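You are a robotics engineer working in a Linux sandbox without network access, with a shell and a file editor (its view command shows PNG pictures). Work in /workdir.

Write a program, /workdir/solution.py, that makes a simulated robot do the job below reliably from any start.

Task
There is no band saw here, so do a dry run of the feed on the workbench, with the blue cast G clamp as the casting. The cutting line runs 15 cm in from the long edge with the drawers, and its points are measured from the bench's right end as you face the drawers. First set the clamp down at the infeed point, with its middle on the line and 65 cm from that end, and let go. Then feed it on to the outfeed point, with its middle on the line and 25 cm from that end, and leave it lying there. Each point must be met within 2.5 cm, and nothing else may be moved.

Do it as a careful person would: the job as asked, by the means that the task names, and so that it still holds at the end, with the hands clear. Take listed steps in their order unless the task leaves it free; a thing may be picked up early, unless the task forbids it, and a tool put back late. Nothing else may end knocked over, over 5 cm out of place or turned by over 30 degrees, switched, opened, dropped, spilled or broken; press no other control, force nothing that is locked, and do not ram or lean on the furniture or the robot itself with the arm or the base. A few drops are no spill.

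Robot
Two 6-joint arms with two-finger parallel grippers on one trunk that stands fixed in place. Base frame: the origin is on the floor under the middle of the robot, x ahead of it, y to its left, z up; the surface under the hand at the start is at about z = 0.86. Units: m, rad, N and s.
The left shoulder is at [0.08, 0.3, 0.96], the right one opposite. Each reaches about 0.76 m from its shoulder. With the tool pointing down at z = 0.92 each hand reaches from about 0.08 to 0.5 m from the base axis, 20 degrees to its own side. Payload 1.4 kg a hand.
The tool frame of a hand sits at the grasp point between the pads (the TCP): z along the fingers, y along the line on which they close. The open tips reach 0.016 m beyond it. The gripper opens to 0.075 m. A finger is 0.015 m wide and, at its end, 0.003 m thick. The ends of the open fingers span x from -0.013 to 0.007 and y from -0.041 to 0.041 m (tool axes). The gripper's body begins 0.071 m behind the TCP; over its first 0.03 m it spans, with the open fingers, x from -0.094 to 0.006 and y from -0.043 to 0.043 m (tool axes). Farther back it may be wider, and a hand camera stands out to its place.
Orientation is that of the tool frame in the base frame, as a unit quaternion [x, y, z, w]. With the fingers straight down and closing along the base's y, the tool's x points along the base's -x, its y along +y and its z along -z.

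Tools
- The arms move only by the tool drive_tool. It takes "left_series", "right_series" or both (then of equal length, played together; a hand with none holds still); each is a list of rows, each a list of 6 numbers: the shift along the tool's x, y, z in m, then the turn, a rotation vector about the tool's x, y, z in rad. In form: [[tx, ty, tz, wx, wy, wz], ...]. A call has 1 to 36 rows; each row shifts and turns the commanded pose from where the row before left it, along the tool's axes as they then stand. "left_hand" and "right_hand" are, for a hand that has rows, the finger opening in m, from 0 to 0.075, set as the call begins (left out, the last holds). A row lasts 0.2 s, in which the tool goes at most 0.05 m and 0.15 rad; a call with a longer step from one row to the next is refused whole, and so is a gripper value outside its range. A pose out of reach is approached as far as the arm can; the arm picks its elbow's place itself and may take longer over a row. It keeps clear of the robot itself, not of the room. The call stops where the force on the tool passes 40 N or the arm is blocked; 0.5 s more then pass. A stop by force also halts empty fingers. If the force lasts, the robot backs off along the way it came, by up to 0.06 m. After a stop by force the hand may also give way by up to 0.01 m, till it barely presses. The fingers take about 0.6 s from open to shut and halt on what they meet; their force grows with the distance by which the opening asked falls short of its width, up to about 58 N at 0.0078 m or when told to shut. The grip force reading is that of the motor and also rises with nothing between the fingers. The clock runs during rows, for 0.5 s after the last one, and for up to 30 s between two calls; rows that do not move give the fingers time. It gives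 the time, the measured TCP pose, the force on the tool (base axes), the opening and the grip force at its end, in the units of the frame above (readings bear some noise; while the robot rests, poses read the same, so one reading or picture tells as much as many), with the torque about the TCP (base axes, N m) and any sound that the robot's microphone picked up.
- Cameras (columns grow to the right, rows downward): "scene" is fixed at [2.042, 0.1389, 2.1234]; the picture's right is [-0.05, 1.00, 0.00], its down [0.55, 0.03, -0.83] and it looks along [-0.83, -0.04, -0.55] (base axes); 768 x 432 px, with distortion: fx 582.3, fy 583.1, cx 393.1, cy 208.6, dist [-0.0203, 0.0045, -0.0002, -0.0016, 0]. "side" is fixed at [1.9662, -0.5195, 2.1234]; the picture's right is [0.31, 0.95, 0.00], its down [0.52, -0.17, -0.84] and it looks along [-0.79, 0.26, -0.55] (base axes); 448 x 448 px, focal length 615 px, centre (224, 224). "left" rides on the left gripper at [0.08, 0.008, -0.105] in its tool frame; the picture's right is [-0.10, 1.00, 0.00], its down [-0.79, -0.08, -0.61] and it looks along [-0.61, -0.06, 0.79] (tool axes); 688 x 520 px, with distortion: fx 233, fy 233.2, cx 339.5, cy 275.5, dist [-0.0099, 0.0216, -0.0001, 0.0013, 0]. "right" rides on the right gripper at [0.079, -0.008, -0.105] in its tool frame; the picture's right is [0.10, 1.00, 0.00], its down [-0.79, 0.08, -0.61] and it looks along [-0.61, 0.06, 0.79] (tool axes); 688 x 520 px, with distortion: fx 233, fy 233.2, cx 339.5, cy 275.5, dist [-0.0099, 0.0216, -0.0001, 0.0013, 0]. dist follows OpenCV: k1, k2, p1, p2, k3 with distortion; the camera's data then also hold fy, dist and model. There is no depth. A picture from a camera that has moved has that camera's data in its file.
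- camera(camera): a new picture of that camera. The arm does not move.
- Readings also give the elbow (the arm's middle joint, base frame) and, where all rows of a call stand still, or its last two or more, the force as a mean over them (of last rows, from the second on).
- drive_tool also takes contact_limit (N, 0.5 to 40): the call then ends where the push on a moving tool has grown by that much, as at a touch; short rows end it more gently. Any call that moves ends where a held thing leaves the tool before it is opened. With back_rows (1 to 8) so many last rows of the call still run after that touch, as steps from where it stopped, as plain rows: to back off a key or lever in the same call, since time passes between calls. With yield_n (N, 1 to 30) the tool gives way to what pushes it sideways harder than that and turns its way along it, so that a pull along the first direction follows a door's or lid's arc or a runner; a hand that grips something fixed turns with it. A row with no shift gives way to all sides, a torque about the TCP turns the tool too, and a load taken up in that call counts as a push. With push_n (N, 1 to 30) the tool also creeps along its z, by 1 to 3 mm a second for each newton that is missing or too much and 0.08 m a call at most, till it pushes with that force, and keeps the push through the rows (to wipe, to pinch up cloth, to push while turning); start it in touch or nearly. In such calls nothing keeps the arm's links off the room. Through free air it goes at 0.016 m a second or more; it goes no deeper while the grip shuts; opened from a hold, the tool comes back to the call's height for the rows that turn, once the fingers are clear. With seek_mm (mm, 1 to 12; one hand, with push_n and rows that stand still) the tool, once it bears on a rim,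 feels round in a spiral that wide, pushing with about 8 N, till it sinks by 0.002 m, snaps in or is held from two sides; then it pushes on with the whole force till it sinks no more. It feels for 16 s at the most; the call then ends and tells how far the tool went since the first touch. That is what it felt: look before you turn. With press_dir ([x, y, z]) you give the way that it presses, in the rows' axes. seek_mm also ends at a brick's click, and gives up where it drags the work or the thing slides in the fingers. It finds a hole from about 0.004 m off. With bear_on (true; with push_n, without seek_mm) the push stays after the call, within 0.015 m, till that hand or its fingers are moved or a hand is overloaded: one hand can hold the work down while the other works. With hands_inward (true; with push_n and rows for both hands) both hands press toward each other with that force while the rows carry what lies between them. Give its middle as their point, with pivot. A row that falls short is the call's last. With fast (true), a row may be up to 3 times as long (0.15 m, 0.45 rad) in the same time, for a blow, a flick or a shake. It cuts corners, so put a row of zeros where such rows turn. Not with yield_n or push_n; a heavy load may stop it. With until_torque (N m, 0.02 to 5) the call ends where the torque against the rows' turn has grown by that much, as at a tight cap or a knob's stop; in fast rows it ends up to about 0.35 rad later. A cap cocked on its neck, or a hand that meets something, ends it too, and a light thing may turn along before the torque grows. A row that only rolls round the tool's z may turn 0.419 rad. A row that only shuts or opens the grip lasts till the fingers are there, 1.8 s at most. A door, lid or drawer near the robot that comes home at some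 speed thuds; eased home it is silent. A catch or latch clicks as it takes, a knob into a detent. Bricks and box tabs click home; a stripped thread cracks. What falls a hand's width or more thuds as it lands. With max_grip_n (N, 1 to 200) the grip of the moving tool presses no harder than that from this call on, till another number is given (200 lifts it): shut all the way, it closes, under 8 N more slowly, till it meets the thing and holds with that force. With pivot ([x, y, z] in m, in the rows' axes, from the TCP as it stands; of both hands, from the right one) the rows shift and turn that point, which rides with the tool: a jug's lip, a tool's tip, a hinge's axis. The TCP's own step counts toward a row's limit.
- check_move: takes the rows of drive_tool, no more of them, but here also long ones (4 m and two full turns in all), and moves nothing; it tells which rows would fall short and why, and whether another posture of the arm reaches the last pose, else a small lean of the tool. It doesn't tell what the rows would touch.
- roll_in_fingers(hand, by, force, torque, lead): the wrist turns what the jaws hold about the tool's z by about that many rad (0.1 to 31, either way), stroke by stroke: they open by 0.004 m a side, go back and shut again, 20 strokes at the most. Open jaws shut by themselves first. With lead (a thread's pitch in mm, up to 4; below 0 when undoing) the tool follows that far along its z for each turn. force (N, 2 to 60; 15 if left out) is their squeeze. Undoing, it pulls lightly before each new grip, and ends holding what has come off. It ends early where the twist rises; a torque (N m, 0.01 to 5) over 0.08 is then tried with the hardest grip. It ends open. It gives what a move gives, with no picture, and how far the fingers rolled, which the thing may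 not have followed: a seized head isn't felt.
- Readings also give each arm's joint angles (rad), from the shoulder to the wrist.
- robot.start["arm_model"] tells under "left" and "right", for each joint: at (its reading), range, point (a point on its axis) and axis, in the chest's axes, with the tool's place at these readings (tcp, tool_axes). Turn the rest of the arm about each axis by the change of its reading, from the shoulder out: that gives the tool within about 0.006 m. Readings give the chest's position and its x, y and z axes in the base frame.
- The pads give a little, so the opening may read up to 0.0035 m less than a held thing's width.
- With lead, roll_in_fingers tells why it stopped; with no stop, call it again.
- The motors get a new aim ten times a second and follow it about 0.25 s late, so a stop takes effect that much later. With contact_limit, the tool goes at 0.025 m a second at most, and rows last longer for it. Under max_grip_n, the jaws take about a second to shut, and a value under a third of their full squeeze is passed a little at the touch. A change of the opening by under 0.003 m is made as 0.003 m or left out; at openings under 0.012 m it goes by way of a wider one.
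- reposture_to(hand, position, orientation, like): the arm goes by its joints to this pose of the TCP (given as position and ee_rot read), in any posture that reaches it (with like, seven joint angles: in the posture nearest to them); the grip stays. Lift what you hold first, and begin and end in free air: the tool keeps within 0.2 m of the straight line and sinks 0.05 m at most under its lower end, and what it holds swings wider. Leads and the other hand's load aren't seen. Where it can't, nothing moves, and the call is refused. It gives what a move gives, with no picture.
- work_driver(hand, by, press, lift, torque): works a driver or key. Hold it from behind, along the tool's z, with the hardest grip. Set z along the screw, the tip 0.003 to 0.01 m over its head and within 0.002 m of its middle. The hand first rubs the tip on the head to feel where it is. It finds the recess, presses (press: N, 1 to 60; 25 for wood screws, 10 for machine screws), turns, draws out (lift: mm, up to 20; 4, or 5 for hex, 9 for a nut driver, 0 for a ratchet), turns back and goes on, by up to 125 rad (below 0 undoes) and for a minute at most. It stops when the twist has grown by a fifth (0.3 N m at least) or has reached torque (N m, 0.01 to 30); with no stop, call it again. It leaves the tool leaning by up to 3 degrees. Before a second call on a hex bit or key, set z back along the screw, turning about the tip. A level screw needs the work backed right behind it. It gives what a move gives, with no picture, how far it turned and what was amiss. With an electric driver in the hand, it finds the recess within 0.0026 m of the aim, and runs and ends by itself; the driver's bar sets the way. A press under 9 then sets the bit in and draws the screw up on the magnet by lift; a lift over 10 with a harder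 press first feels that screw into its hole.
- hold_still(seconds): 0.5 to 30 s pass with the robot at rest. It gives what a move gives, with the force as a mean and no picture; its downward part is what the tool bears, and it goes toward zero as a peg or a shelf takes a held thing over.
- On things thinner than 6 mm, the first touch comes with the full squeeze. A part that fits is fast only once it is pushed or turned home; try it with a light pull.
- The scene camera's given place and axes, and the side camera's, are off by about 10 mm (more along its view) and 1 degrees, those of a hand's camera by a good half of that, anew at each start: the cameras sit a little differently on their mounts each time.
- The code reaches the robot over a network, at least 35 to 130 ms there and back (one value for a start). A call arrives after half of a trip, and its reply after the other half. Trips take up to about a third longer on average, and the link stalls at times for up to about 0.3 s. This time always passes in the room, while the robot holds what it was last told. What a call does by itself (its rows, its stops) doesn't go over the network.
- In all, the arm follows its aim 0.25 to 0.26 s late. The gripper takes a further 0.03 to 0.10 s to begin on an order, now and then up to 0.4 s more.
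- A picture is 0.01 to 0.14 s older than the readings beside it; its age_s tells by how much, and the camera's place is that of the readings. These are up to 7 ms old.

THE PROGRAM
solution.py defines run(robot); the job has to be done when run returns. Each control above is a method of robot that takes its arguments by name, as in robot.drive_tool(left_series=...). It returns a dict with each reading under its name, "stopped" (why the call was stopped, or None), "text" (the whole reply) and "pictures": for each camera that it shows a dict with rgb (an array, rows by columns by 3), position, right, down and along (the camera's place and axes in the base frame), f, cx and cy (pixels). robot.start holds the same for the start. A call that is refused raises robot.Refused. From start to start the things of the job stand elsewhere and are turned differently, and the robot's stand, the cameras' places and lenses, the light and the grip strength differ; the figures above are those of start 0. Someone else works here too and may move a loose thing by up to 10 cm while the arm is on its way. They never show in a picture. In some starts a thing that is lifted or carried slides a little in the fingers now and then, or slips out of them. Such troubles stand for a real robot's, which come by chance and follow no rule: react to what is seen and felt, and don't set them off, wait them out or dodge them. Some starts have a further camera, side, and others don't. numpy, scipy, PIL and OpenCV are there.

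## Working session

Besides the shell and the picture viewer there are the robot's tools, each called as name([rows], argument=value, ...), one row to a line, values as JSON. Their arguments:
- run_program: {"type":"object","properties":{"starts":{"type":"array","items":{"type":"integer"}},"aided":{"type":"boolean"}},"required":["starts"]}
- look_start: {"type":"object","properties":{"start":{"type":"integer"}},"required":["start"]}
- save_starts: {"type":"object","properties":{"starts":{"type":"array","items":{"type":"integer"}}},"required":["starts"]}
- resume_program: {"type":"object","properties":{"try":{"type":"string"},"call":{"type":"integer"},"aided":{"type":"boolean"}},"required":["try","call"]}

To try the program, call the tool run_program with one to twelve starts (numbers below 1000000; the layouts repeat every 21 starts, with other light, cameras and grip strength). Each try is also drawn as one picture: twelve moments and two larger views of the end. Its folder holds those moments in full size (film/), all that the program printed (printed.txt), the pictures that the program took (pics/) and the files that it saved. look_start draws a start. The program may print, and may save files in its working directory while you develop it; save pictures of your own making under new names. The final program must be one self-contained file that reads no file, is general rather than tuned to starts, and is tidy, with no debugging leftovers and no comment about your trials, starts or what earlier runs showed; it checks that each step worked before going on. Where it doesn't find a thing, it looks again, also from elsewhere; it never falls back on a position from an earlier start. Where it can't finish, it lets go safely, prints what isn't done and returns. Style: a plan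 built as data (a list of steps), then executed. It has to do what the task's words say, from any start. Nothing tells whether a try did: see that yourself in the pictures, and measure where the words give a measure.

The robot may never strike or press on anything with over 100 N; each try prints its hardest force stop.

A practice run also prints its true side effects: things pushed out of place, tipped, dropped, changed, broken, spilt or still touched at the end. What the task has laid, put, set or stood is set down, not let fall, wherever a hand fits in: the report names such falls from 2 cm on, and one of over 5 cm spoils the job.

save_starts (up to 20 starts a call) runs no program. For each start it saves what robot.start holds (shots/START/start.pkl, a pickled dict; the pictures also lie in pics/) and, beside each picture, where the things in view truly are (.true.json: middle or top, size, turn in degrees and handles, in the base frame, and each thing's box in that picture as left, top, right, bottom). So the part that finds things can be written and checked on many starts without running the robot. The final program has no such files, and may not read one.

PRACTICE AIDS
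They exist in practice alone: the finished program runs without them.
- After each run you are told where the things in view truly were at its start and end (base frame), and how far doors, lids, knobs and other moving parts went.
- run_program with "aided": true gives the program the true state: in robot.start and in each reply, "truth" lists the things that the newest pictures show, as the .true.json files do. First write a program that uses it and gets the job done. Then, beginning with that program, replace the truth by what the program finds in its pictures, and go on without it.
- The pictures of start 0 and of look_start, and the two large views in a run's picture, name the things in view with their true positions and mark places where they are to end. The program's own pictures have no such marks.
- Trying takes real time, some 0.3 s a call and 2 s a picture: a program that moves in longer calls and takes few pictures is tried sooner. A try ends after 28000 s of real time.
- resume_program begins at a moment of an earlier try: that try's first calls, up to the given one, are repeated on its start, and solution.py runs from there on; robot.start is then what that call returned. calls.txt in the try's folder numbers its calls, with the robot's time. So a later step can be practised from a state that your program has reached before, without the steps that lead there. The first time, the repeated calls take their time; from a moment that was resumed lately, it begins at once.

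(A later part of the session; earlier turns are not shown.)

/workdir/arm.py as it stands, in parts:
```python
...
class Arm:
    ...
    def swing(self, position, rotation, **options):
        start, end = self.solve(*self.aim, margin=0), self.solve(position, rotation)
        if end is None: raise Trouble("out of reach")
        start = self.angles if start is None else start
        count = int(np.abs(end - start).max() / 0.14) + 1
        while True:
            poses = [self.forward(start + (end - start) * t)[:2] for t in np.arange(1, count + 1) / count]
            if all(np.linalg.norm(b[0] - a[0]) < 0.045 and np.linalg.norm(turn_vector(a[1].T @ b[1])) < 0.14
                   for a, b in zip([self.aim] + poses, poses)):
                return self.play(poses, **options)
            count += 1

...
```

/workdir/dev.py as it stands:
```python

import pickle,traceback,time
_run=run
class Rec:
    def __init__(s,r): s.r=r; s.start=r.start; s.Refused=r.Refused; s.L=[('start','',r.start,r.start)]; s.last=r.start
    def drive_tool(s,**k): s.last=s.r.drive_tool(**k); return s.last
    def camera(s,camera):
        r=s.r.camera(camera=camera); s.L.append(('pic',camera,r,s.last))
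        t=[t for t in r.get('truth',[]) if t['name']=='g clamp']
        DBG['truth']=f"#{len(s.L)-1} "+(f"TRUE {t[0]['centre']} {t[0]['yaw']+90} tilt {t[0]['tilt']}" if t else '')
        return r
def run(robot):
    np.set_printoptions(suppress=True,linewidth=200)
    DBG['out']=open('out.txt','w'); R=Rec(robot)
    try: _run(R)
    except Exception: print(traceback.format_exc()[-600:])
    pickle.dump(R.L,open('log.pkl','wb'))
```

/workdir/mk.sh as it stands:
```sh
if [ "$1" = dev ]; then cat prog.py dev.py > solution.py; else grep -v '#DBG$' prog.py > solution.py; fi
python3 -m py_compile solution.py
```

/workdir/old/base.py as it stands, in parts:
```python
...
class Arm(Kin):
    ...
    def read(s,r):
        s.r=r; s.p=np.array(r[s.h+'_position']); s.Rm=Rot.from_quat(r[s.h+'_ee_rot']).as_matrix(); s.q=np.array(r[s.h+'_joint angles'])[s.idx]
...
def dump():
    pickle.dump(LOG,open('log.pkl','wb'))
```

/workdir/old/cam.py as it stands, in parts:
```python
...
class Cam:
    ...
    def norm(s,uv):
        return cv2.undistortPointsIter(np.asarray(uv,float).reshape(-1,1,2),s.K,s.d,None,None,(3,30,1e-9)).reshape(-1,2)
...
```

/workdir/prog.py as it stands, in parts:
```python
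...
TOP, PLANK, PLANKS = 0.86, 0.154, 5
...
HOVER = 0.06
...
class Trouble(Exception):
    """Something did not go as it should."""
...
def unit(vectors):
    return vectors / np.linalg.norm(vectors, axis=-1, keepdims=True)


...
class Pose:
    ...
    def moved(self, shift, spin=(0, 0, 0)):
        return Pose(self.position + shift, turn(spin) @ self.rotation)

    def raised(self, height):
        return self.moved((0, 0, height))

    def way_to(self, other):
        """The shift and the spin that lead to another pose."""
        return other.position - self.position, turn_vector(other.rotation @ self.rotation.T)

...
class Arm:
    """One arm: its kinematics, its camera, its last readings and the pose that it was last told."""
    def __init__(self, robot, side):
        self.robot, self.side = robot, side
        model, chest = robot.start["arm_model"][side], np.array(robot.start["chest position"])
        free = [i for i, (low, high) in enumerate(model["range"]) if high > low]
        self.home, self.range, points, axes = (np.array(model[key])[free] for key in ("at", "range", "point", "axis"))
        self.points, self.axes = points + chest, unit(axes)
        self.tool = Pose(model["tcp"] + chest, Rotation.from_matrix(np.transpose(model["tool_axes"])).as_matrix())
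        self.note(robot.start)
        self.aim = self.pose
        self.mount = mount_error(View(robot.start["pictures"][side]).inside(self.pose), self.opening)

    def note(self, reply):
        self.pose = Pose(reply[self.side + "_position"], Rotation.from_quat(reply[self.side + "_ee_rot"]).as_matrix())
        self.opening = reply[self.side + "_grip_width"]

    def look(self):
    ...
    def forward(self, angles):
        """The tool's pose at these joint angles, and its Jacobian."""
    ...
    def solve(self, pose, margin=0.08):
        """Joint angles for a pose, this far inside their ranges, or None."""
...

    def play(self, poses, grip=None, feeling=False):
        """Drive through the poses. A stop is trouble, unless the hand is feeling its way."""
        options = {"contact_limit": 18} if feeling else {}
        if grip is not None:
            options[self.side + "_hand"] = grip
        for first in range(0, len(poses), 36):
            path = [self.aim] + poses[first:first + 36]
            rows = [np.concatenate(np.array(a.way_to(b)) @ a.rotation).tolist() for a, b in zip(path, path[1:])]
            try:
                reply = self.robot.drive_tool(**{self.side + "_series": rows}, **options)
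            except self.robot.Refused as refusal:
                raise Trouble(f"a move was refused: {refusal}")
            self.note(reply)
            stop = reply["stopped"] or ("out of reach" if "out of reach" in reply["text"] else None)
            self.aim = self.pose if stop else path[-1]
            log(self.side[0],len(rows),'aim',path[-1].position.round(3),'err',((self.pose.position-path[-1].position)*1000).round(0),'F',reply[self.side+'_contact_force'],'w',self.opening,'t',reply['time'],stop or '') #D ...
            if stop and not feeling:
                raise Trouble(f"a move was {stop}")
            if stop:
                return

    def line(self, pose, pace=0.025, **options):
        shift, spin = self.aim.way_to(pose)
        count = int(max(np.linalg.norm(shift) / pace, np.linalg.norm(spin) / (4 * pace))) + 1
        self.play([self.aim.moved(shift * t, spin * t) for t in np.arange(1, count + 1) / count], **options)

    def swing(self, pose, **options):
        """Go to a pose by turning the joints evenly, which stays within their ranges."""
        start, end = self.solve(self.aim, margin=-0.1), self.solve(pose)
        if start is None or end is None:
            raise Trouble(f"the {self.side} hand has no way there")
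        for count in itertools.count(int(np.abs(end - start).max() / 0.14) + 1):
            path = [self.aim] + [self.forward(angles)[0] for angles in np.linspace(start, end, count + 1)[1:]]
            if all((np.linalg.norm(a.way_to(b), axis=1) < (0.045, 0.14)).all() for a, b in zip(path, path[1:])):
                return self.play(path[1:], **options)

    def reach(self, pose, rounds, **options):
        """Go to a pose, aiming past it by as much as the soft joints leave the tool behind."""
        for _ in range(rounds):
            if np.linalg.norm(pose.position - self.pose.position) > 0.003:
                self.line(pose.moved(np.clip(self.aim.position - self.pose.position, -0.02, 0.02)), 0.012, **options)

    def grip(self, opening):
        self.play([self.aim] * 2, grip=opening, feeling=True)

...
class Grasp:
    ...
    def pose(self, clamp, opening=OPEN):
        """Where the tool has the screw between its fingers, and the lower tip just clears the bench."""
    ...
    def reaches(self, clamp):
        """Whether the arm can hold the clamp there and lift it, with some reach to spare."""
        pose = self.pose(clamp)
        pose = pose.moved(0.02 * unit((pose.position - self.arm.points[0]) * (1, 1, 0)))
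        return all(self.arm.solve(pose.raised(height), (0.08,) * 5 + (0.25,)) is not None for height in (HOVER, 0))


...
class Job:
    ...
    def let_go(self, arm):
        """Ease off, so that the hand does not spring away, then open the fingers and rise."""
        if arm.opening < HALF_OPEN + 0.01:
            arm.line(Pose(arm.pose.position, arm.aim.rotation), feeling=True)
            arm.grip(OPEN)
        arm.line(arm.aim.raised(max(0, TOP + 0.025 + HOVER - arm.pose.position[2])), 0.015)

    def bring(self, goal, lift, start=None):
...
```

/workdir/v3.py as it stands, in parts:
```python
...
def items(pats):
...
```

```bash
cd /workdir && python3 -c "
import pickle,numpy as np
s=pickle.load(open('shots/0/start.pkl','rb'))
print([k for k in s])
for j in s['arm_model']['right'].items(): print(j)
print(s['right_joint angles'])
"; cat runs/013_start200/pics/010_right.json; diff solution.py prog.py | head -60
```

```text
['stopped', 'text', 'time', 'left_position', 'left_ee_rot', 'left_contact_force', 'left_moment', 'left_grip_width', 'left_finger_force', 'left_joint angles', 'left_elbow', 'right_position', 'right_ee_rot', 'right_contact_force', 'right_moment', 'right_grip_width', 'right_finger_force', 'right_joint angles', 'right_elbow', 'chest position', 'chest axes', 'pictures', 'arm_model']
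('at', [0.00367, 0.46688, 0.0, 1.62787, 1.04755, 1.5769, -0.00454])
('range', [[-2.58309, 3.01942], [-1.53589, 2.05949], [0.0, 0.0], [0.03491, 3.05433], [-1.53589, 1.53589], [0.03491, 3.10669], [-2.05949, 2.05949]])
('point', [[0.06, -0.3, -0.0409], [0.08, -0.2999, 0.0], [0.08, -0.2999, 0.0], [0.1988, -0.2995, 0.2357], [0.441, -0.2986, 0.1651], [0.4804, -0.2985, 0.091], [0.4409, -0.2988, 0.0558]])
('axis', [[0.0, 0.0, 1.0], [-0.0036, 1.0, 0.0], [0.0, 0.0, 0.0], [-0.0036, 1.0, 0.0], [-0.0036, 1.0, 0.0], [-1.0, -0.0036, 0.0008], [-0.0008, -0.0061, -1.0]])
('slides', [False, False, False, False, False, False, False])
('tcp', [0.3968, -0.3, -0.0752])
('tool_axes', [[-1.0, -0.0083, 0.0009], [-0.0083, 0.9999, -0.0061], [-0.0008, -0.0061, -1.0]])
[0.003, 0.468, 0.0, 1.628, 1.047, 1.578, -0.005]
{"position": [0.5312, -0.1903, 1.0321], "right": [-0.932, -0.0663, -0.3563], "down": [-0.3063, 0.6698, 0.6764], "along": [0.1938, 0.7396, -0.6446], "f": 233.0, "cx": 339.5, "cy": 275.5, "fy": 233.2, "dist": [-0.0099, 0.0216, -0.0001, 0.0013, 0], "model": "radial", "age_s": 0.116}730,752d729
< 
< import pickle,traceback,time
< _run=run
< class Rec:
<     def __init__(s,r): s.r=r; s.start=r.start; s.Refused=r.Refused; s.L=[('start','',r.start,r.start)]; s.last=r.start
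<     def drive_tool(s,**k): s.last=s.r.drive_tool(**k); return s.last
<     def camera(s,camera):
<         r=s.r.camera(camera=camera); s.L.append(('pic',camera,r,s.last))
<         t=[t for t in r.get('truth',[]) if t['name']=='g clamp']
<         DBG['truth']=f"#{len(s.L)-1} "+(f"TRUE {t[0]['centre']} {t[0]['yaw']+90} tilt {t[0]['tilt']}" if t else '')
<         return r
< def run(robot):
<     np.set_printoptions(suppress=True,linewidth=200)
<     DBG['out']=open('out.txt','w'); R=Rec(robot)
<     try: _run(R)
<     except Exception: print(traceback.format_exc()[-600:])
<     pickle.dump(R.L,open('log.pkl','wb'))
< _sw=Arm.swing
< def swing(self,pose,**o):
<     if self.solve(self.aim,margin=-0.1) is None:
<         log('NOSOLVE',self.aim.position,turn_vector(self.aim.rotation),self.robot.last[self.side+'_joint angles'],self.range.T); pickle.dump((self.aim.position,self.aim.rotation,self.robot.last),open('nosolve.pkl','wb'))
<     return _sw(self,pose,**o)
< Arm.swing=swing
```

```bash
cd /workdir && cat > solution.py <<'E'
import pickle
def run(robot):
    s=robot.start
    print([k for k in s])
    print(s['right_position'],s['right_ee_rot'],s['right_joint angles'])
    pickle.dump({k:v for k,v in s.items()},open('state.pkl','wb'))
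E
```

```text
(no output)
```

resume_program(try="013_start200", call=12)

```text
start 200: the program ran to its end; ended at 29 s after 0 calls; force stops 0; side effects: none; picture: runs/015_start200/film.png
truly, at the start (base frame, m): g clamp middle [0.59, -0.07, 0.873], turned -90.0 degrees; middle bench drawer middle [0.566, 0.37, 0.73], slid to 0.0 (shut 0.0, open 0.33); open stain tin middle [0.7, -0.34, 0.918], turned -90.0 degrees; right bench drawer middle [0.566, -0.09, 0.73], slid to 0.0 (shut 0.0, open 0.33); short perch rail middle [0.685, 0.46, 0.879], turned -89.0 degrees; red brush middle [0.8, 0.23, 0.865], turned -86.0 degrees; stain cup middle [0.71, 0.03, 0.896], turned -90.0 degrees; stirring stick middle [0.805, -0.155, 0.862], turned 0.0 degrees
truly, at the end (base frame, m): g clamp middle [0.54, -0.007, 0.873], turned -86.0 degrees; stain cup middle [0.71, 0.03, 0.896], turned -90.0 degrees; right bench drawer middle [0.566, -0.09, 0.73], slid to 0.0 (shut 0.0, open 0.33); stirring stick middle [0.805, -0.155, 0.862], turned 0.0 degrees; open stain tin middle [0.7, -0.34, 0.918], turned -90.0 degrees; red brush middle [0.8, 0.23, 0.865], turned -86.0 degrees; middle bench drawer middle [0.566, 0.37, 0.73], slid to 0.0 (shut 0.0, open 0.33); short perch rail middle [0.685, 0.46, 0.879], turned -89.0 degrees; wide paint brush middle [0.865, 0.22, 0.868], turned -87.0 degrees
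truly, parts that move: middle bench drawer slides from 0 (shut) to 330 (open) mm: 0 at the start, 0 to 0 on the way, 0 at the end; right bench drawer slides from 0 (shut) to 330 (open) mm: 0 at the start, 0 to 0 on the way, 0 at the end
['stopped', 'text', 'time', 'left_position', 'left_ee_rot', 'left_contact_force', 'left_moment', 'left_grip_width', 'left_finger_force', 'left_joint angles', 'left_elbow', 'right_position', 'right_ee_rot', 'right_contact_force', 'right_moment', 'right_grip_width', 'right_finger_force', 'right_joint angles', 'right_elbow', "right joints allow a turn about the tool's z of", 'chest position', 'chest axes', 'pictures', 'arm_model']
[0.5663, -0.0695, 0.9575] [-0.662, 0.722, -0.07, 0.188] [0.508, 1.079, 0.0, 0.318, 1.342, 1.62, -0.988]
```

```bash
cd /workdir && cat > t_sw.py <<'E'
import pickle,numpy as np,sys
import prog
from prog import *
s=pickle.load(open('runs/015_start200/state.pkl','rb'))
s0=pickle.load(open('shots/11/start.pkl','rb'))
print(s['arm_model']['right'])
print(s['text'])
class R: start=s0
a=Arm(R,'right')
a.note(s)
q=np.array(s['right_joint angles'])[[0,1,3,4,5,6]]
print(q,a.range.T)
p,_=a.forward(q); print('FK-read',p.way_to(a.pose))
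for dz in (0,0.005,0.01,0.015):
  for dr in (0,0.003,0.006,0.009):
    aim=a.pose.raised(dz).moved((dr*0.9,dr*0.43,0))
    print(dz,dr,a.solve(aim,-0.1))
E
python3 t_sw.py
```

```text
{'at': [-0.00541, 0.4653, 0.0, 1.62752, 1.04283, 1.57813, -0.00367], 'range': [[-2.58309, 3.01942], [-1.53589, 2.05949], [0.0, 0.0], [0.03491, 3.05433], [-1.53589, 1.53589], [0.03491, 3.10669], [-2.05949, 2.05949]], 'point': [[0.06, -0.3, -0.0409], [0.08, -0.3001, 0.0], [0.08, -0.3001, 0.0], [0.1984, -0.3007, 0.2359], [0.4407, -0.302, 0.1658], [0.4807, -0.3023, 0.092], [0.4414, -0.3023, 0.0565]], 'axis': [[0.0, 0.0, 1.0], [0.0054, 1.0, 0.0], [0.0, 0.0, 0.0], [0.0054, 1.0, 0.0], [0.0054, 1.0, 0.0], [-1.0, 0.0054, -0.006], [0.0059, -0.0074, -1.0]], 'slides': [False, False, False, False, False, False, False], 'tcp': [0.3982, -0.3032, -0.0747], 'tool_axes': [[-1.0, 0.0018, -0.0059], [0.0018, 1.0, -0.0074], [0.0059, -0.0074, -1.0]]}
time: 28.6
left_position: [0.2848, 0.4823, 0.9976]
left_ee_rot: [0.179, 0.979, 0.06, 0.076]
left_contact_force: [3.4, 1.1, 1.8]
left_moment: [0.06, 0.0, -0.05]
left_grip_width: 0.0
left_finger_force: 32.8
left_joint angles: [-0.567, -0.016, 0.0, 1.766, 1.199, 1.557, -0.927]
left_elbow: [0.073, 0.308, 1.224]
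right_position: [0.5663, -0.0695, 0.9575]
right_ee_rot: [-0.662, 0.722, -0.07, 0.188]
right_contact_force: [-2.1, -0.6, 0.1]
right_moment: [0.1, -0.04, 0.01]
right_grip_width: 0.0419
right_finger_force: 0.1
right_joint angles: [0.508, 1.079, 0.0, 0.318, 1.342, 1.62, -0.988]
right_elbow: [0.2811, -0.177, 1.0849]
right joints allow a turn about the tool's z of: [0.0, 0.0]
chest position: [-0.0002, 0.0, 0.9598]
chest axes: [[1.0, 0.0, 0.0], [0.0, 1.0, 0.0], [0.0, 0.0, 1.0]]
[ 0.508  1.079  0.318  1.342  1.62  -0.988] [[-2.58309 -1.53589  0.03491 -1.53589  0.03491 -2.05949]
 [ 3.01942  2.05949  3.05433  1.53589  3.10669  2.05949]]
FK-read (array([-4.11204601e-05,  3.22870286e-05,  6.88952154e-05]), array([ 0.00107231,  0.00199121, -0.00151464]))
0 0 [ 0.50762956  1.07898344  0.31760615  1.34275697  1.61869907 -0.98638961]
0 0.003 None
0 0.006 None
0 0.009 None
0.005 0 None
0.005 0.003 None
0.005 0.006 None
0.005 0.009 None
0.01 0 None
0.01 0.003 None
0.01 0.006 None
0.01 0.009 None
0.015 0 None
0.015 0.003 None
0.015 0.006 None
0.015 0.009 None
```

```bash
cd /workdir && cat > solution.py <<'E'
import numpy as np
from scipy.spatial.transform import Rotation
def run(robot):
    s=robot.start
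    R=Rotation.from_quat(s['right_ee_rot']).as_matrix()
    def go(d,n=1):
        r=robot.drive_tool(right_series=[list(np.array(d)@R/n)+[0,0,0]]*n)
        print(d,n,r['stopped'],r['right_position'],r['right_joint angles'],[l for l in r['text'].split('\n') if not l.startswith(('left_','right_','chest','time'))])
    for i in range(4): go((0.009,0.004,0))
    go((-0.036,-0.016,0),2)
    go((0.072,0.032,0.03),6)
    go((-0.072,-0.032,0),6)
E
```

```text
(no output)
```

resume_program(try="013_start200", call=12)

```text
start 200: the program ran to its end; ended at 36 s after 7 calls; force stops 0; side effects: none; picture: runs/016_start200/film.png
truly, at the start (base frame, m): g clamp middle [0.59, -0.07, 0.873], turned -90.0 degrees; middle bench drawer middle [0.566, 0.37, 0.73], slid to 0.0 (shut 0.0, open 0.33); open stain tin middle [0.7, -0.34, 0.918], turned -90.0 degrees; right bench drawer middle [0.566, -0.09, 0.73], slid to 0.0 (shut 0.0, open 0.33); short perch rail middle [0.685, 0.46, 0.879], turned -89.0 degrees; red brush middle [0.8, 0.23, 0.865], turned -86.0 degrees; stain cup middle [0.71, 0.03, 0.896], turned -90.0 degrees; stirring stick middle [0.805, -0.155, 0.862], turned 0.0 degrees
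truly, at the end (base frame, m): g clamp middle [0.54, -0.007, 0.873], turned -86.0 degrees; right bench drawer middle [0.566, -0.09, 0.73], slid to 0.0 (shut 0.0, open 0.33); stain cup middle [0.71, 0.03, 0.896], turned -90.0 degrees; open stain tin middle [0.7, -0.34, 0.918], turned -90.0 degrees; stirring stick middle [0.805, -0.155, 0.862], turned 0.0 degrees; middle bench drawer middle [0.566, 0.37, 0.73], slid to 0.0 (shut 0.0, open 0.33); short perch rail middle [0.685, 0.46, 0.879], turned -89.0 degrees
truly, parts that move: middle bench drawer slides from 0 (shut) to 330 (open) mm: 0 at the start, 0 to 0 on the way, 0 at the end; right bench drawer slides from 0 (shut) to 330 (open) mm: 0 at the start, 0 to 0 on the way, 0 at the end
(0.009, 0.004, 0) 1 None [0.5664, -0.0695, 0.9576] [0.508, 1.079, 0.0, 0.318, 1.342, 1.62, -0.988] ["right hand out of reach, approached as far as the arm can: row 1 (row 1: the arm can't take that pose from this posture; short by 0.011 m and 0.0 rad)", "right joints allow a turn about the tool's z of: [0.0, -1.047]"]
(0.009, 0.004, 0) 1 None [0.5669, -0.0692, 0.956] [0.508, 1.089, 0.0, 0.302, 1.349, 1.62, -0.988] ["right hand out of reach, approached as far as the arm can: row 1 (row 1: the arm can't take that pose from this posture; short by 0.009 m and 0.0 rad)", "right joints allow a turn about the tool's z of: [0.0, 0.0]"]
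(0.009, 0.004, 0) 1 None [0.5671, -0.069, 0.9556] [0.508, 1.1, 0.0, 0.284, 1.356, 1.62, -0.988] ["right hand out of reach, approached as far as the arm can: row 1 (row 1: the arm can't take that pose from this posture; short by 0.009 m and 0.0 rad)", "right joints allow a turn about the tool's z of: [0.0, 0.0]"]
(0.009, 0.004, 0) 1 None [0.5672, -0.069, 0.9557] [0.508, 1.1, 0.0, 0.284, 1.356, 1.62, -0.988] ["right hand out of reach, approached as far as the arm can: row 1 (row 1: the arm can't take that pose from this posture; short by 0.01 m and 0.0 rad)", "right joints allow a turn about the tool's z of: [0.0, 0.0]"]
(-0.036, -0.016, 0) 2 None [0.5337, -0.0862, 0.9482] [0.511, 0.752, 0.0, 0.956, 1.049, 1.62, -0.988] ["right joints allow a turn about the tool's z of: [3.142, -1.047]"]
(0.072, 0.032, 0.03) 6 None [0.5628, -0.0722, 0.9663] [0.506, 1.066, 0.0, 0.305, 1.368, 1.62, -0.988] ["right hand out of reach, approached as far as the arm can: row 3 (row 3: the arm can't take that pose from this posture; short by 0.008 m and 0.0 rad)", "right joints allow a turn about the tool's z of: [0.0, -1.047]"]
(-0.072, -0.032, 0) 6 None [0.4911, -0.1061, 0.9606] [0.518, 0.531, 0.0, 1.267, 0.969, 1.621, -0.981] ["right joints allow a turn about the tool's z of: [3.142, -1.047]"]
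```

```bash
cd /workdir && cat > v7.py <<'E'
import glob,re,numpy as np
rows=[]
for f in sorted(glob.glob('runs/01[0-4]_*/out.txt')+glob.glob('runs/00[89]_*/out.txt')):
    L=open(f).read().split('\n'); cur=None
    for l in L:
        if 'out of reach' in l: print(f,l)
        if l.startswith('LEG'): cur=dict(f=f,g=l,c=np.zeros(3),n=0,aim=None); rows.append(cur)
        elif l.startswith('SEE') and cur is not None:
            m=re.findall(r'\[([^\]]*)\]',l); cur['c']=cur['c']+np.array(m[1].split(),float); cur['n']+=1
        elif cur is not None and cur['aim'] is None and cur['n']>0 and ' aim ' in l:
            cur['aim']=np.array(re.findall(r'\[([^\]]*)\]',l)[0].split(),float); cur['side']=l[0]
out=[]
for r in rows:
    if r['n']==3:
        o=r['aim'][:2]-(0.06,0.3 if r['side']=='l' else -0.3); d=np.linalg.norm(o)
        out.append((d,r['c'][:2]@o/d,r['c'][2]))
out=np.array(out); print(len(out)); 
for m in (out[:,0]<0.48,out[:,0]>=0.48):
    print(m.sum(),np.percentile(out[m,1],[0,5,25,50,75,95,100]).round(1),np.percentile(out[m,2],[0,5,25,50,75,95,100]).round(1))
E
python3 v7.py
```

```text
runs/008_start63/out.txt right hand out of reach, approached as far as the arm can: row 4 (row 4: joint 4 at its end (1 is at the shoulder); short by 0.023 m and 0.0 rad)
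runs/008_start64/out.txt right hand out of reach, approached as far as the arm can: row 4 (row 4: joint 4 at its end (1 is at the shoulder); short by 0.021 m and 0.0 rad)
runs/008_start71/out.txt right hand out of reach, approached as far as the arm can: row 4 (row 4: joint 4 at its end (1 is at the shoulder); short by 0.023 m and 0.0 rad)
runs/008_start74/out.txt right hand out of reach, approached as far as the arm can: row 4 (row 4: joint 4 at its end (1 is at the shoulder); short by 0.023 m and 0.0 rad)
runs/008_start81/out.txt right hand out of reach, approached as far as the arm can: row 3 (row 3: joint 4 at its end (1 is at the shoulder); short by 0.012 m and 0.0 rad)
152
68 [-25.4 -14.   -3.3   1.1   3.6   7.6   9.7] [-15.  -10.   -5.   -1.5   2.    8.    9. ]
84 [-7.3 -4.3  0.5  3.1  7.7 13.6 14.8] [-13.   -8.   -4.    1.    6.   10.8  12. ]
```

```bash
cd /workdir && cp prog.py old/prog_v1.py && python3 - <<'E'
s=open('prog.py').read()
def rep(a,b):
    global s
    assert s.count(a)==1,a
    s=s.replace(a,b)
rep('''        free = [i for i, (low, high) in enumerate(model["range"]) if high > low]
        self.home, self.range, points, axes = (np.array(model[key])[free] for key in ("at", "range", "point", "axis"))
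''','''        self.free = [i for i, (low, high) in enumerate(model["range"]) if high > low]
        self.home, self.range, points, axes = (np.array(model[key])[self.free]
                                               for key in ("at", "range", "point", "axis"))
''')
rep('''        self.aim = self.pose
        self.mount =''','''        self.aim = self.pose
        self.spare = 0.02  # The reach kept in reserve, which grows whenever the arm falls short.
        self.mount =''')
rep('''        self.opening = reply[self.side + "_grip_width"]
''','''        self.angles = np.array(reply[self.side + "_joint angles"])[self.free]
        self.opening = reply[self.side + "_grip_width"]
''')
rep('''    def play(self, poses, grip=None, feeling=False):''','''    def farther(self, pose, distance):
        """A pose at the same height, this much farther from the shoulder."""
        return pose.moved(distance * unit((pose.position - self.points[0]) * (1, 1, 0)))

    def play(self, poses, grip=None, feeling=False):''')
rep('''            stop = reply["stopped"] or ("out of reach" if "out of reach" in reply["text"] else None)
''','''            stop = reply["stopped"]
            if "out of reach" in reply["text"]:
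                stop, self.spare = "out of reach", self.spare + 0.01
''')
rep('''        if start is None or end is None:
            raise Trouble(f"the {self.side} hand has no way there")
''','''        if end is None:
            raise Trouble(f"the {self.side} hand has no way there")
        if start is None:  # At full stretch, the aim may lie just beyond the arm's reach.
            start = self.angles
            self.line(self.forward(start)[0])
''')
rep('''    def grip(self, opening):''','''    def rise(self, height):
        """Go straight up to a height, drawing the hand in if the arm is too short for that."""
        try:
            self.line(self.aim.raised(max(0, height - self.pose.position[2])), 0.015)
        except Trouble:
            self.line(self.farther(self.aim, -0.02).raised(max(0, height - self.pose.position[2])), 0.015)

    def grip(self, opening):''')
rep('''        pose = self.pose(clamp)
        pose = pose.moved(0.02 * unit((pose.position - self.arm.points[0]) * (1, 1, 0)))
''','''        pose = self.arm.farther(self.pose(clamp), self.arm.spare)
''')
rep('''        arm.line(arm.aim.raised(max(0, TOP + 0.025 + HOVER - arm.pose.position[2])), 0.015)
''','''        arm.rise(TOP + 0.025 + HOVER)
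''')
open('prog.py','w').write(s)
E
sh mk.sh dev
# test harness: make the planner over-optimistic about reach so the full-stretch paths get exercised
cat >> solution.py <<'E'
_bring=Job.bring
def bring(self,*a,**k):
    if not hasattr(self,'hack'):
        self.hack=1
        for arm in self.arms.values(): arm.spare=0.0
    return _bring(self,*a,**k)
Job.bring=bring
E
python3 - <<'E'
import json,glob
for s in range(21):
    for f in glob.glob(f'/workdir/shots/{s}/pics/*scene*.true.json'):
        t=json.load(open(f)); t=t if isinstance(t,list) else t.get('things',t)
        print(s,[ (x['centre'],x['yaw']) for x in t if x['name']=='g clamp'])
E
```

```text
0 [([0.445, 0.103, 0.873], -90.0)]
1 [([0.624, 0.059, 0.873], -90.0)]
2 [([0.518, -0.058, 0.873], -90.0)]
3 [([0.532, -0.154, 0.873], -90.0)]
4 [([0.526, -0.092, 0.873], -90.0)]
5 [([0.522, 0.07, 0.873], -90.0)]
6 [([0.532, -0.06, 0.873], -90.0)]
7 [([0.37, -0.015, 0.873], -90.0)]
8 [([0.573, -0.015, 0.873], -90.0)]
9 [([0.454, -0.014, 0.873], -90.0)]
10 [([0.489, 0.071, 0.873], -90.0)]
11 [([0.59, -0.07, 0.873], -90.0)]
12 [([0.386, -0.059, 0.873], -90.0)]
13 [([0.5, 0.009, 0.873], -90.0)]
14 [([0.557, -0.137, 0.873], -90.0)]
15 [([0.555, 0.02, 0.873], -90.0)]
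16 [([0.565, -0.101, 0.873], -90.0)]
17 [([0.531, 0.113, 0.873], -90.0)]
18 [([0.494, -0.191, 0.873], -90.0)]
19 [([0.515, 0.074, 0.873], -90.0)]
20 [([0.523, -0.002, 0.873], -90.0)]
```

run_program(starts=[421,428,431,434,436,200], aided=true)

```text
start 421: the program ran to its end; ended at 107 s after 66 calls; force stops 0; side effects: none; picture: runs/017_start421/film.png
truly, at the start (base frame, m): g clamp middle [0.624, 0.059, 0.873], turned -90.0 degrees; middle bench drawer middle [0.616, 0.42, 0.73], slid to 0.0 (shut 0.0, open 0.33); open stain tin middle [0.75, -0.29, 0.918], turned -90.0 degrees; right bench drawer middle [0.616, -0.04, 0.73], slid to 0.0 (shut 0.0, open 0.33); short perch rail middle [0.735, 0.51, 0.879], turned -89.0 degrees; stain cup middle [0.76, 0.08, 0.896], turned -90.0 degrees
truly, at the end (base frame, m): g clamp middle [0.562, -0.131, 0.873], turned -93.0 degrees; middle bench drawer middle [0.616, 0.42, 0.73], slid to 0.0 (shut 0.0, open 0.33)
truly, parts that move: middle bench drawer slides from 0 (shut) to 330 (open) mm: 0 at the start, 0 to 0 on the way, 0 at the end; right bench drawer slides from 0 (shut) to 330 (open) mm: 0 at the start, 0 to 0 on the way, 0 at the end
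Done: find the bench and the clamp.
The clamp lies 8 mm from the point.
Done: set the clamp down at the infeed point and let go.
The clamp lies 1 mm from the point.
Done: feed the clamp on to the outfeed point.
Done: take the hands clear.

start 428: the program ran to its end; ended at 160 s after 103 calls; force stops 0; side effects: none; picture: runs/017_start428/film.png
truly, at the start (base frame, m): g clamp middle [0.573, -0.015, 0.873], turned -90.0 degrees; workbench top [0.745, 0.42, 0.86], turned -90.0 degrees; middle bench drawer middle [0.566, 0.42, 0.73], slid to 0.0 (shut 0.0, open 0.33); open stain tin middle [0.7, -0.29, 0.918], turned -90.0 degrees; right bench drawer middle [0.566, -0.04, 0.73], slid to 0.0 (shut 0.0, open 0.33); short perch rail middle [0.685, 0.51, 0.879], turned -89.0 degrees; stain cup middle [0.71, 0.08, 0.896], turned -90.0 degrees; red brush middle [0.8, 0.28, 0.865], turned -86.0 degrees
truly, at the end (base frame, m): g clamp middle [0.509, -0.129, 0.873], turned -91.0 degrees; workbench top [0.745, 0.42, 0.86], turned -90.0 degrees; middle bench drawer middle [0.566, 0.42, 0.73], slid to 0.0 (shut 0.0, open 0.33); short perch rail middle [0.685, 0.51, 0.879], turned -89.0 degrees
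truly, parts that move: middle bench drawer slides from 0 (shut) to 330 (open) mm: 0 at the start, 0 to 0 on the way, 0 at the end; right bench drawer slides from 0 (shut) to 330 (open) mm: 0 at the start, 0 to 0 on the way, 0 at the end
Done: find the bench and the clamp.
Looking again, as a move was stopped in row 3 (right hand): the held thing left the tool; the commanded pose is now the measured one.
The clamp lies 6 mm from the point.
Done: set the clamp down at the infeed point and let go.
The clamp lies 4 mm from the point.
Done: feed the clamp on to the outfeed point.
Done: take the hands clear.

start 431: the program ran to its end; ended at 193 s after 123 calls; force stops 0; side effects: none; picture: runs/017_start431/film.png
truly, at the start (base frame, m): g clamp middle [0.59, -0.07, 0.873], turned -90.0 degrees; middle bench drawer middle [0.566, 0.37, 0.73], slid to 0.0 (shut 0.0, open 0.33); open stain tin middle [0.7, -0.34, 0.918], turned -90.0 degrees; right bench drawer middle [0.566, -0.09, 0.73], slid to 0.0 (shut 0.0, open 0.33); short perch rail middle [0.685, 0.46, 0.879], turned -89.0 degrees; red brush middle [0.8, 0.23, 0.865], turned -86.0 degrees; stain cup middle [0.71, 0.03, 0.896], turned -90.0 degrees; stirring stick middle [0.805, -0.155, 0.862], turned 0.0 degrees
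truly, at the end (base frame, m): g clamp middle [0.507, -0.177, 0.873], turned -91.0 degrees; middle bench drawer middle [0.566, 0.37, 0.73], slid to 0.0 (shut 0.0, open 0.33); short perch rail middle [0.685, 0.46, 0.879], turned -89.0 degrees
truly, parts that move: middle bench drawer slides from 0 (shut) to 330 (open) mm: 0 at the start, 0 to 0 on the way, 0 at the end; right bench drawer slides from 0 (shut) to 330 (open) mm: 0 at the start, 0 to 0 on the way, 0 at the end
Done: find the bench and the clamp.
Looking again, as a move was out of reach.
Looking again, as the clamp is not where it was.
Looking again, as a move was out of reach.
The clamp lies 6 mm from the point.
Done: set the clamp down at the infeed point and let go.
The clamp lies 5 mm from the point.
Done: feed the clamp on to the outfeed point.
Done: take the hands clear.

start 434: the program ran to its end; ended at 392 s after 248 calls; force stops 0; side effects: none; picture: runs/017_start434/film.png
truly, at the start (base frame, m): g clamp middle [0.557, -0.137, 0.873], turned -90.0 degrees; workbench top [0.745, 0.37, 0.86], turned -90.0 degrees; middle bench drawer middle [0.566, 0.37, 0.73], slid to 0.0 (shut 0.0, open 0.33); open stain tin middle [0.7, -0.34, 0.918], turned -90.0 degrees; right bench drawer middle [0.566, -0.09, 0.73], slid to 0.0 (shut 0.0, open 0.33); short perch rail middle [0.685, 0.46, 0.879], turned -89.0 degrees; red brush middle [0.8, 0.23, 0.865], turned -86.0 degrees; stain cup middle [0.71, 0.03, 0.896], turned -90.0 degrees; stirring stick middle [0.805, -0.155, 0.862], turned 0.0 degrees
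truly, at the end (base frame, m): g clamp middle [0.493, -0.192, 0.873], turned -91.0 degrees; workbench top [0.745, 0.37, 0.86], turned -90.0 degrees; middle bench drawer middle [0.566, 0.37, 0.73], slid to 0.0 (shut 0.0, open 0.33); short perch rail middle [0.685, 0.46, 0.879], turned -89.0 degrees
truly, parts that move: middle bench drawer slides from 0 (shut) to 330 (open) mm: 0 at the start, 0 to 0 on the way, 0 at the end; right bench drawer slides from 0 (shut) to 330 (open) mm: 0 at the start, 0 to 0 on the way, 0 at the end
Done: find the bench and the clamp.
The clamp lies 3 mm from the point.
Done: set the clamp down at the infeed point and let go.
The clamp lies 21 mm from the point.
Stopped, as the clamp could not be brought nearer. Not done: feed the clamp on to the outfeed point; take the hands clear.

start 436: the program ran to its end; ended at 141 s after 89 calls; force stops 0; side effects: none; picture: runs/017_start436/film.png
truly, at the start (base frame, m): g clamp middle [0.565, -0.101, 0.873], turned -90.0 degrees; middle bench drawer middle [0.566, 0.42, 0.73], slid to 0.0 (shut 0.0, open 0.33); open stain tin middle [0.7, -0.29, 0.918], turned -90.0 degrees; right bench drawer middle [0.566, -0.04, 0.73], slid to 0.0 (shut 0.0, open 0.33); short perch rail middle [0.685, 0.51, 0.879], turned -89.0 degrees; stain cup middle [0.71, 0.08, 0.896], turned -90.0 degrees; red brush middle [0.8, 0.28, 0.865], turned -86.0 degrees
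truly, at the end (base frame, m): g clamp middle [0.511, -0.133, 0.873], turned -91.0 degrees; middle bench drawer middle [0.566, 0.42, 0.73], slid to 0.0 (shut 0.0, open 0.33); short perch rail middle [0.685, 0.51, 0.879], turned -89.0 degrees
truly, parts that move: middle bench drawer slides from 0 (shut) to 330 (open) mm: 0 at the start, 0 to 0 on the way, 0 at the end; right bench drawer slides from 0 (shut) to 330 (open) mm: 0 at the start, 0 to 0 on the way, 0 at the end
Done: find the bench and the clamp.
The clamp lies 4 mm from the point.
Done: set the clamp down at the infeed point and let go.
The clamp lies 2 mm from the point.
Done: feed the clamp on to the outfeed point.
Done: take the hands clear.

start 200: the program ran to its end; ended at 172 s after 126 calls; force stops 0; side effects: none; picture: runs/017_start200/film.png
truly, at the start (base frame, m): g clamp middle [0.59, -0.07, 0.873], turned -90.0 degrees; middle bench drawer middle [0.566, 0.37, 0.73], slid to 0.0 (shut 0.0, open 0.33); open stain tin middle [0.7, -0.34, 0.918], turned -90.0 degrees; right bench drawer middle [0.566, -0.09, 0.73], slid to 0.0 (shut 0.0, open 0.33); short perch rail middle [0.685, 0.46, 0.879], turned -89.0 degrees; red brush middle [0.8, 0.23, 0.865], turned -86.0 degrees; stain cup middle [0.71, 0.03, 0.896], turned -90.0 degrees; stirring stick middle [0.805, -0.155, 0.862], turned 0.0 degrees
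truly, at the end (base frame, m): g clamp middle [0.505, 0.018, 0.873], turned -91.0 degrees
truly, parts that move: middle bench drawer slides from 0 (shut) to 330 (open) mm: 0 at the start, 0 to 0 on the way, 0 at the end; right bench drawer slides from 0 (shut) to 330 (open) mm: 0 at the start, 0 to 0 on the way, 0 at the end
Done: find the bench and the clamp.
Looking again, as the fingers did not get round the screw.
Looking again, as a move was out of reach.
Looking again, as the fingers did not get round the screw.
Looking again, as the fingers did not get round the screw.
Looking again, as the fingers did not get round the screw.
Looking again, as the fingers did not get round the screw.
Looking again, as the fingers did not get round the screw.
Looking again, as the fingers did not get round the screw.
Looking again, as the fingers did not get round the screw.
The clamp lies 200 mm from the point.
Stopped, as the clamp could not be brought nearer. Not done: set the clamp down at the infeed point and let go; feed the clamp on to the outfeed point; take the hands clear.
```

```bash
cd /workdir && cut -c1-230 runs/017_start200/out.txt | head -70
```

```text
l 4 aim [0.399 0.303 0.967] err [ 0.  1. -6.] F [-1.4, -0.6, -2.0] w 0.0749 t 1.6 
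r 4 aim [ 0.398 -0.303  0.965] err [-0. -0. -4.] F [-4.4, -0.2, -4.2] w 0.0749 t 2.9 
r 8 aim [ 0.28 -0.52  1.  ] err [ 1.  1. -1.] F [6.7, -4.2, 3.0] w 0.0749 t 7.2 
l 20 aim [0.384 0.    1.09 ] err [ 1.  1. -8.] F [3.7, -5.0, 1.6] w 0.0 t 11.9 
REG left [176, 275, 363, 244, 164, 18] 52.5 32.8 [ 1.  2. -8.] [0.3 1.8 6.2] True
LOC [0.001] [0.229 0.362 0.013] -0.2 bench [ 0.358 -0.452  0.86 ] -0.0 #1 TRUE [0.59, -0.07, 0.873] 0.0 tilt 0
LEG ('right', 1, 15, 15) 2775 [0.15  0.452 0.014]
l 17 aim [0.28 0.48 1.  ] err [ 5.  2. -3.] F [2.5, -0.2, 1.2] w 0.0 t 21.1 
r 15 aim [ 0.562 -0.09   0.943] err [-2. -6.  2.] F [-1.3, -0.3, -0.8] w 0.0419 t 24.7 
SEE [0.001] [ 5. 17.  0.] [ 1.2  5.2 -5. ] #2 TRUE [0.59, -0.07, 0.873] 0.0 tilt 0
r 4 aim [ 0.569 -0.066  0.915] err [-1. -1.  3.] F [6.2, 2.0, 2.0] w 0.0419 t 26.3 
r 1 aim [ 0.568 -0.071  0.914] err [-3.  1. -7.] F [5.3, 2.6, 0.6] w 0.0419 t 27.1 
SEE [0.005] [-2.  0.  1.] [ 1.7  5.2 -4.7] #3 TRUE [0.59, -0.07, 0.873] 0.0 tilt 0
r 2 aim [ 0.568 -0.072  0.896] err [-4.  1. -8.] F [8.1, 4.0, -0.5] w 0.0419 t 28.5 
SEE [0.004] [ 0. -1.  0.] [ 1.6  5.  -4.9] #4 TRUE [0.59, -0.07, 0.873] 0.0 tilt 0
MISS [ 1. -1.  1.]
r 1 aim [ 0.569 -0.071  0.892] err [-4. -0. -4.] F [-2.0, -1.5, -0.4] w 0.0221 t 30.0 
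r 2 aim [ 0.569 -0.071  0.892] err [-4.  0. -4.] F [-7.5, -3.3, 0.1] w 0.0102 t 31.1 
r 3 aim [ 0.565 -0.071  0.934] err [-12.  -3. -20.] F [-7.1, -4.2, -5.9] w 0.0102 t 32.3 
r 5 aim [ 0.486 -0.071  0.934] err [-13.  -3. -27.] F [8.2, 4.4, -2.8] w 0.0102 t 33.8 
r 5 aim [0.486 0.018 0.932] err [-12.  -4. -19.] F [-12.9, -9.5, -8.4] w 0.0102 t 35.5 
r 2 aim [0.486 0.018 0.887] err [-7. -3.  3.] F [3.8, 3.8, 4.4] w 0.0102 t 37.9 
HELD [0.002] [ 6.  4. -3.] #5 TRUE [0.504, 0.014, 0.874] -2.0 tilt 2
r 1 aim [0.492 0.023 0.887] err [-9. -5.  2.] F [-6.9, -5.4, -0.4] w 0.0102 t 38.8 
r 1 aim [0.483 0.018 0.89 ] err [-1.  0.  0.] F [5.6, 4.1, 2.6] w 0.0102 t 39.7 
r 2 aim [0.483 0.018 0.89 ] err [-1. -0. -2.] F [3.3, 2.8, 1.1] w 0.0422 t 40.9 
r 4 aim [0.483 0.018 0.947] err [-0.  1.  6.] F [-10.4, -9.0, -3.5] w 0.0422 t 42.2 
r 9 aim [ 0.378 -0.152  1.08 ] err [ 0.  3. -3.] F [3.7, 4.1, 3.8] w 0.0 t 44.6 
REG right [138, 151, 418, 270, 134, 56] 49.6 26.0 [ -2. -20.  -1.] [-2.8  2.5  2.7] True
LOC [0.001] [0.147 0.449 0.013] -2.5 bench [ 0.36  -0.432  0.86 ] -0.0 #6 TRUE [0.508, 0.017, 0.873] -2.0 tilt 0
LEG ('left', -1, 15, 5) 300 [0.15  0.65  0.014]
r 16 aim [ 0.28 -0.52  1.  ] err [ 0. -0.  1.] F [-1.9, 2.3, -2.2] w 0.0 t 49.5 
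l 15 aim [0.485 0.028 0.94 ] err [ 0. -1.  5.] F [-9.6, 5.7, -3.3] w 0.0416 t 53.2 
SEE [0.0] [  9. -20.   8.] [-1.   2.2 -8.9] #7 TRUE [0.508, 0.017, 0.873] -2.0 tilt 0
l 3 aim [0.496 0.011 0.914] err [10. -4.  7.] F [-8.4, 6.4, -2.5] w 0.0416 t 54.5 
l 1 aim [0.486 0.014 0.912] err [ -1.   4. -12.] F [11.3, -7.4, 1.6] w 0.0416 t 55.2 
SEE [0.0] [ -9.   4. -12.] [-1.1  3.7 -9. ] #8 TRUE [0.508, 0.017, 0.873] -2.0 tilt 0
l 2 aim [0.488 0.011 0.891] err [ 3.  4. -4.] F [5.9, -3.9, 0.6] w 0.0416 t 56.8 
SEE [0.0] [ 6. -4. 11.] [-2.2  2.1 -9. ] #9 TRUE [0.508, 0.017, 0.873] -2.0 tilt 0
l 1 aim [0.49  0.007 0.892] err [4. 1. 8.] F [-6.3, 5.1, 0.3] w 0.0416 t 57.7 
MISS [ -1.   2. -11.]
l 4 aim [0.49  0.007 0.937] err [ 27. -16.   3.] F [-6.9, 4.0, -2.8] w 0.0416 t 59.0 out of reach
l 2 aim [0.501 0.002 0.945] err [-27.  18. -15.] F [9.7, -6.3, 4.2] w 0.0416 t 60.0 
l 8 aim [0.385 0.018 1.09 ] err [-6.  1.  7.] F [4.5, -4.4, 5.1] w 0.0 t 62.1 
REG left [164, 313, 343, 228, 143, 0] 50.7 35.5 [ 4. 17.  3.] [-0.5  0.4  6.5] True
LOC [0.0] [0.147 0.449 0.013] -2.2 bench [ 0.357 -0.448  0.86 ] -0.0 #10 TRUE [0.508, 0.017, 0.873] -2.0 tilt 0
LEG ('left', -1, 20, 5) 475 [0.15  0.65  0.014]
l 9 aim [0.482 0.012 0.94 ] err [-28.  17.  -3.] F [-10.5, 6.3, -3.0] w 0.0422 t 66.1 
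SEE [0.0] [13. -8. 11.] [-2.7  1.3 -8.6] #11 TRUE [0.508, 0.017, 0.873] -2.0 tilt 0
l 4 aim [ 0.516 -0.01   0.924] err [-29.  15.   8.] F [-0.4, -0.9, -1.0] w 0.0422 t 67.2 out of reach
l 1 aim [0.488 0.004 0.945] err [ 7. -5. -5.] F [-10.7, 6.0, -6.2] w 0.0422 t 67.9 out of reach
l 2 aim [0.478 0.01  0.945] err [-28.  19. -10.] F [10.6, -8.0, 3.0] w 0.0422 t 69.0 
l 9 aim [0.382 0.002 1.09 ] err [-9. 10.  0.] F [-1.8, 5.9, -4.3] w 0.0 t 71.4 
REG left [173, 333, 346, 220, 78, 0] 49.8 33.6 [-2.  3. -3.] [0.9 0.9 6.5] True
LOC [0.0] [0.147 0.449 0.013] -2.0 bench [ 0.358 -0.451  0.86 ] -0.0 #12 TRUE [0.508, 0.017, 0.873] -2.0 tilt 0
LEG ('left', -1, 20, 10) 700 [0.15  0.65  0.014]
l 9 aim [0.482 0.01  0.942] err [-31.  22.  -5.] F [-1.2, -0.2, 0.5] w 0.0416 t 75.5 
SEE [0.0] [10. -3. 10.] [-2.2  2.2 -8.5] #13 TRUE [0.508, 0.017, 0.873] -2.0 tilt 0
l 4 aim [ 0.513 -0.011  0.928] err [-27.  18.  -7.] F [-10.6, 5.8, -3.9] w 0.0416 t 77.0 
l 1 aim [ 0.513 -0.009  0.93 ] err [-18.  12.  -9.] F [-6.9, 4.2, -3.4] w 0.0416 t 77.7 
SEE [0.0] [ 5.  3. -1.] [-2.   1.6 -8.9] #14 TRUE [0.508, 0.017, 0.873] -2.0 tilt 0
l 3 aim [ 0.516 -0.     0.9  ] err [-35.  25. -16.] F [8.5, -6.7, 1.7] w 0.0416 t 79.7 
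SEE [0.0] [-6.  2. -1.] [-2.4  1.9 -8.6] #15 TRUE [0.508, 0.017, 0.873] -2.0 tilt 0
l 1 aim [ 0.512 -0.006  0.906] err [-33.  28. -21.] F [-2.3, 1.8, -2.8] w 0.0416 t 80.8 
MISS [13. -8.  4.]
l 4 aim [ 0.512 -0.006  0.966] err [  4.   4. -22.] F [-8.3, 4.5, -4.0] w 0.0416 t 82.0 out of reach
l 2 aim [0.499 0.009 0.945] err [-34.  21. -17.] F [11.4, -6.5, 2.0] w 0.0416 t 82.9 
l 8 aim [ 0.383 -0.001  1.09 ] err [-13.   1.   2.] F [5.7, -6.9, 3.9] w 0.0 t 85.3 
REG left [173, 332, 341, 213, 69, 0] 49.3 34.2 [ 0.  0. -2.] [0.8 0.6 6.6] True
LOC [0.0] [0.147 0.45  0.013] -2.1 bench [ 0.358 -0.451  0.86 ] -0.0 #16 TRUE [0.508, 0.018, 0.873] -2.0 tilt 0
```

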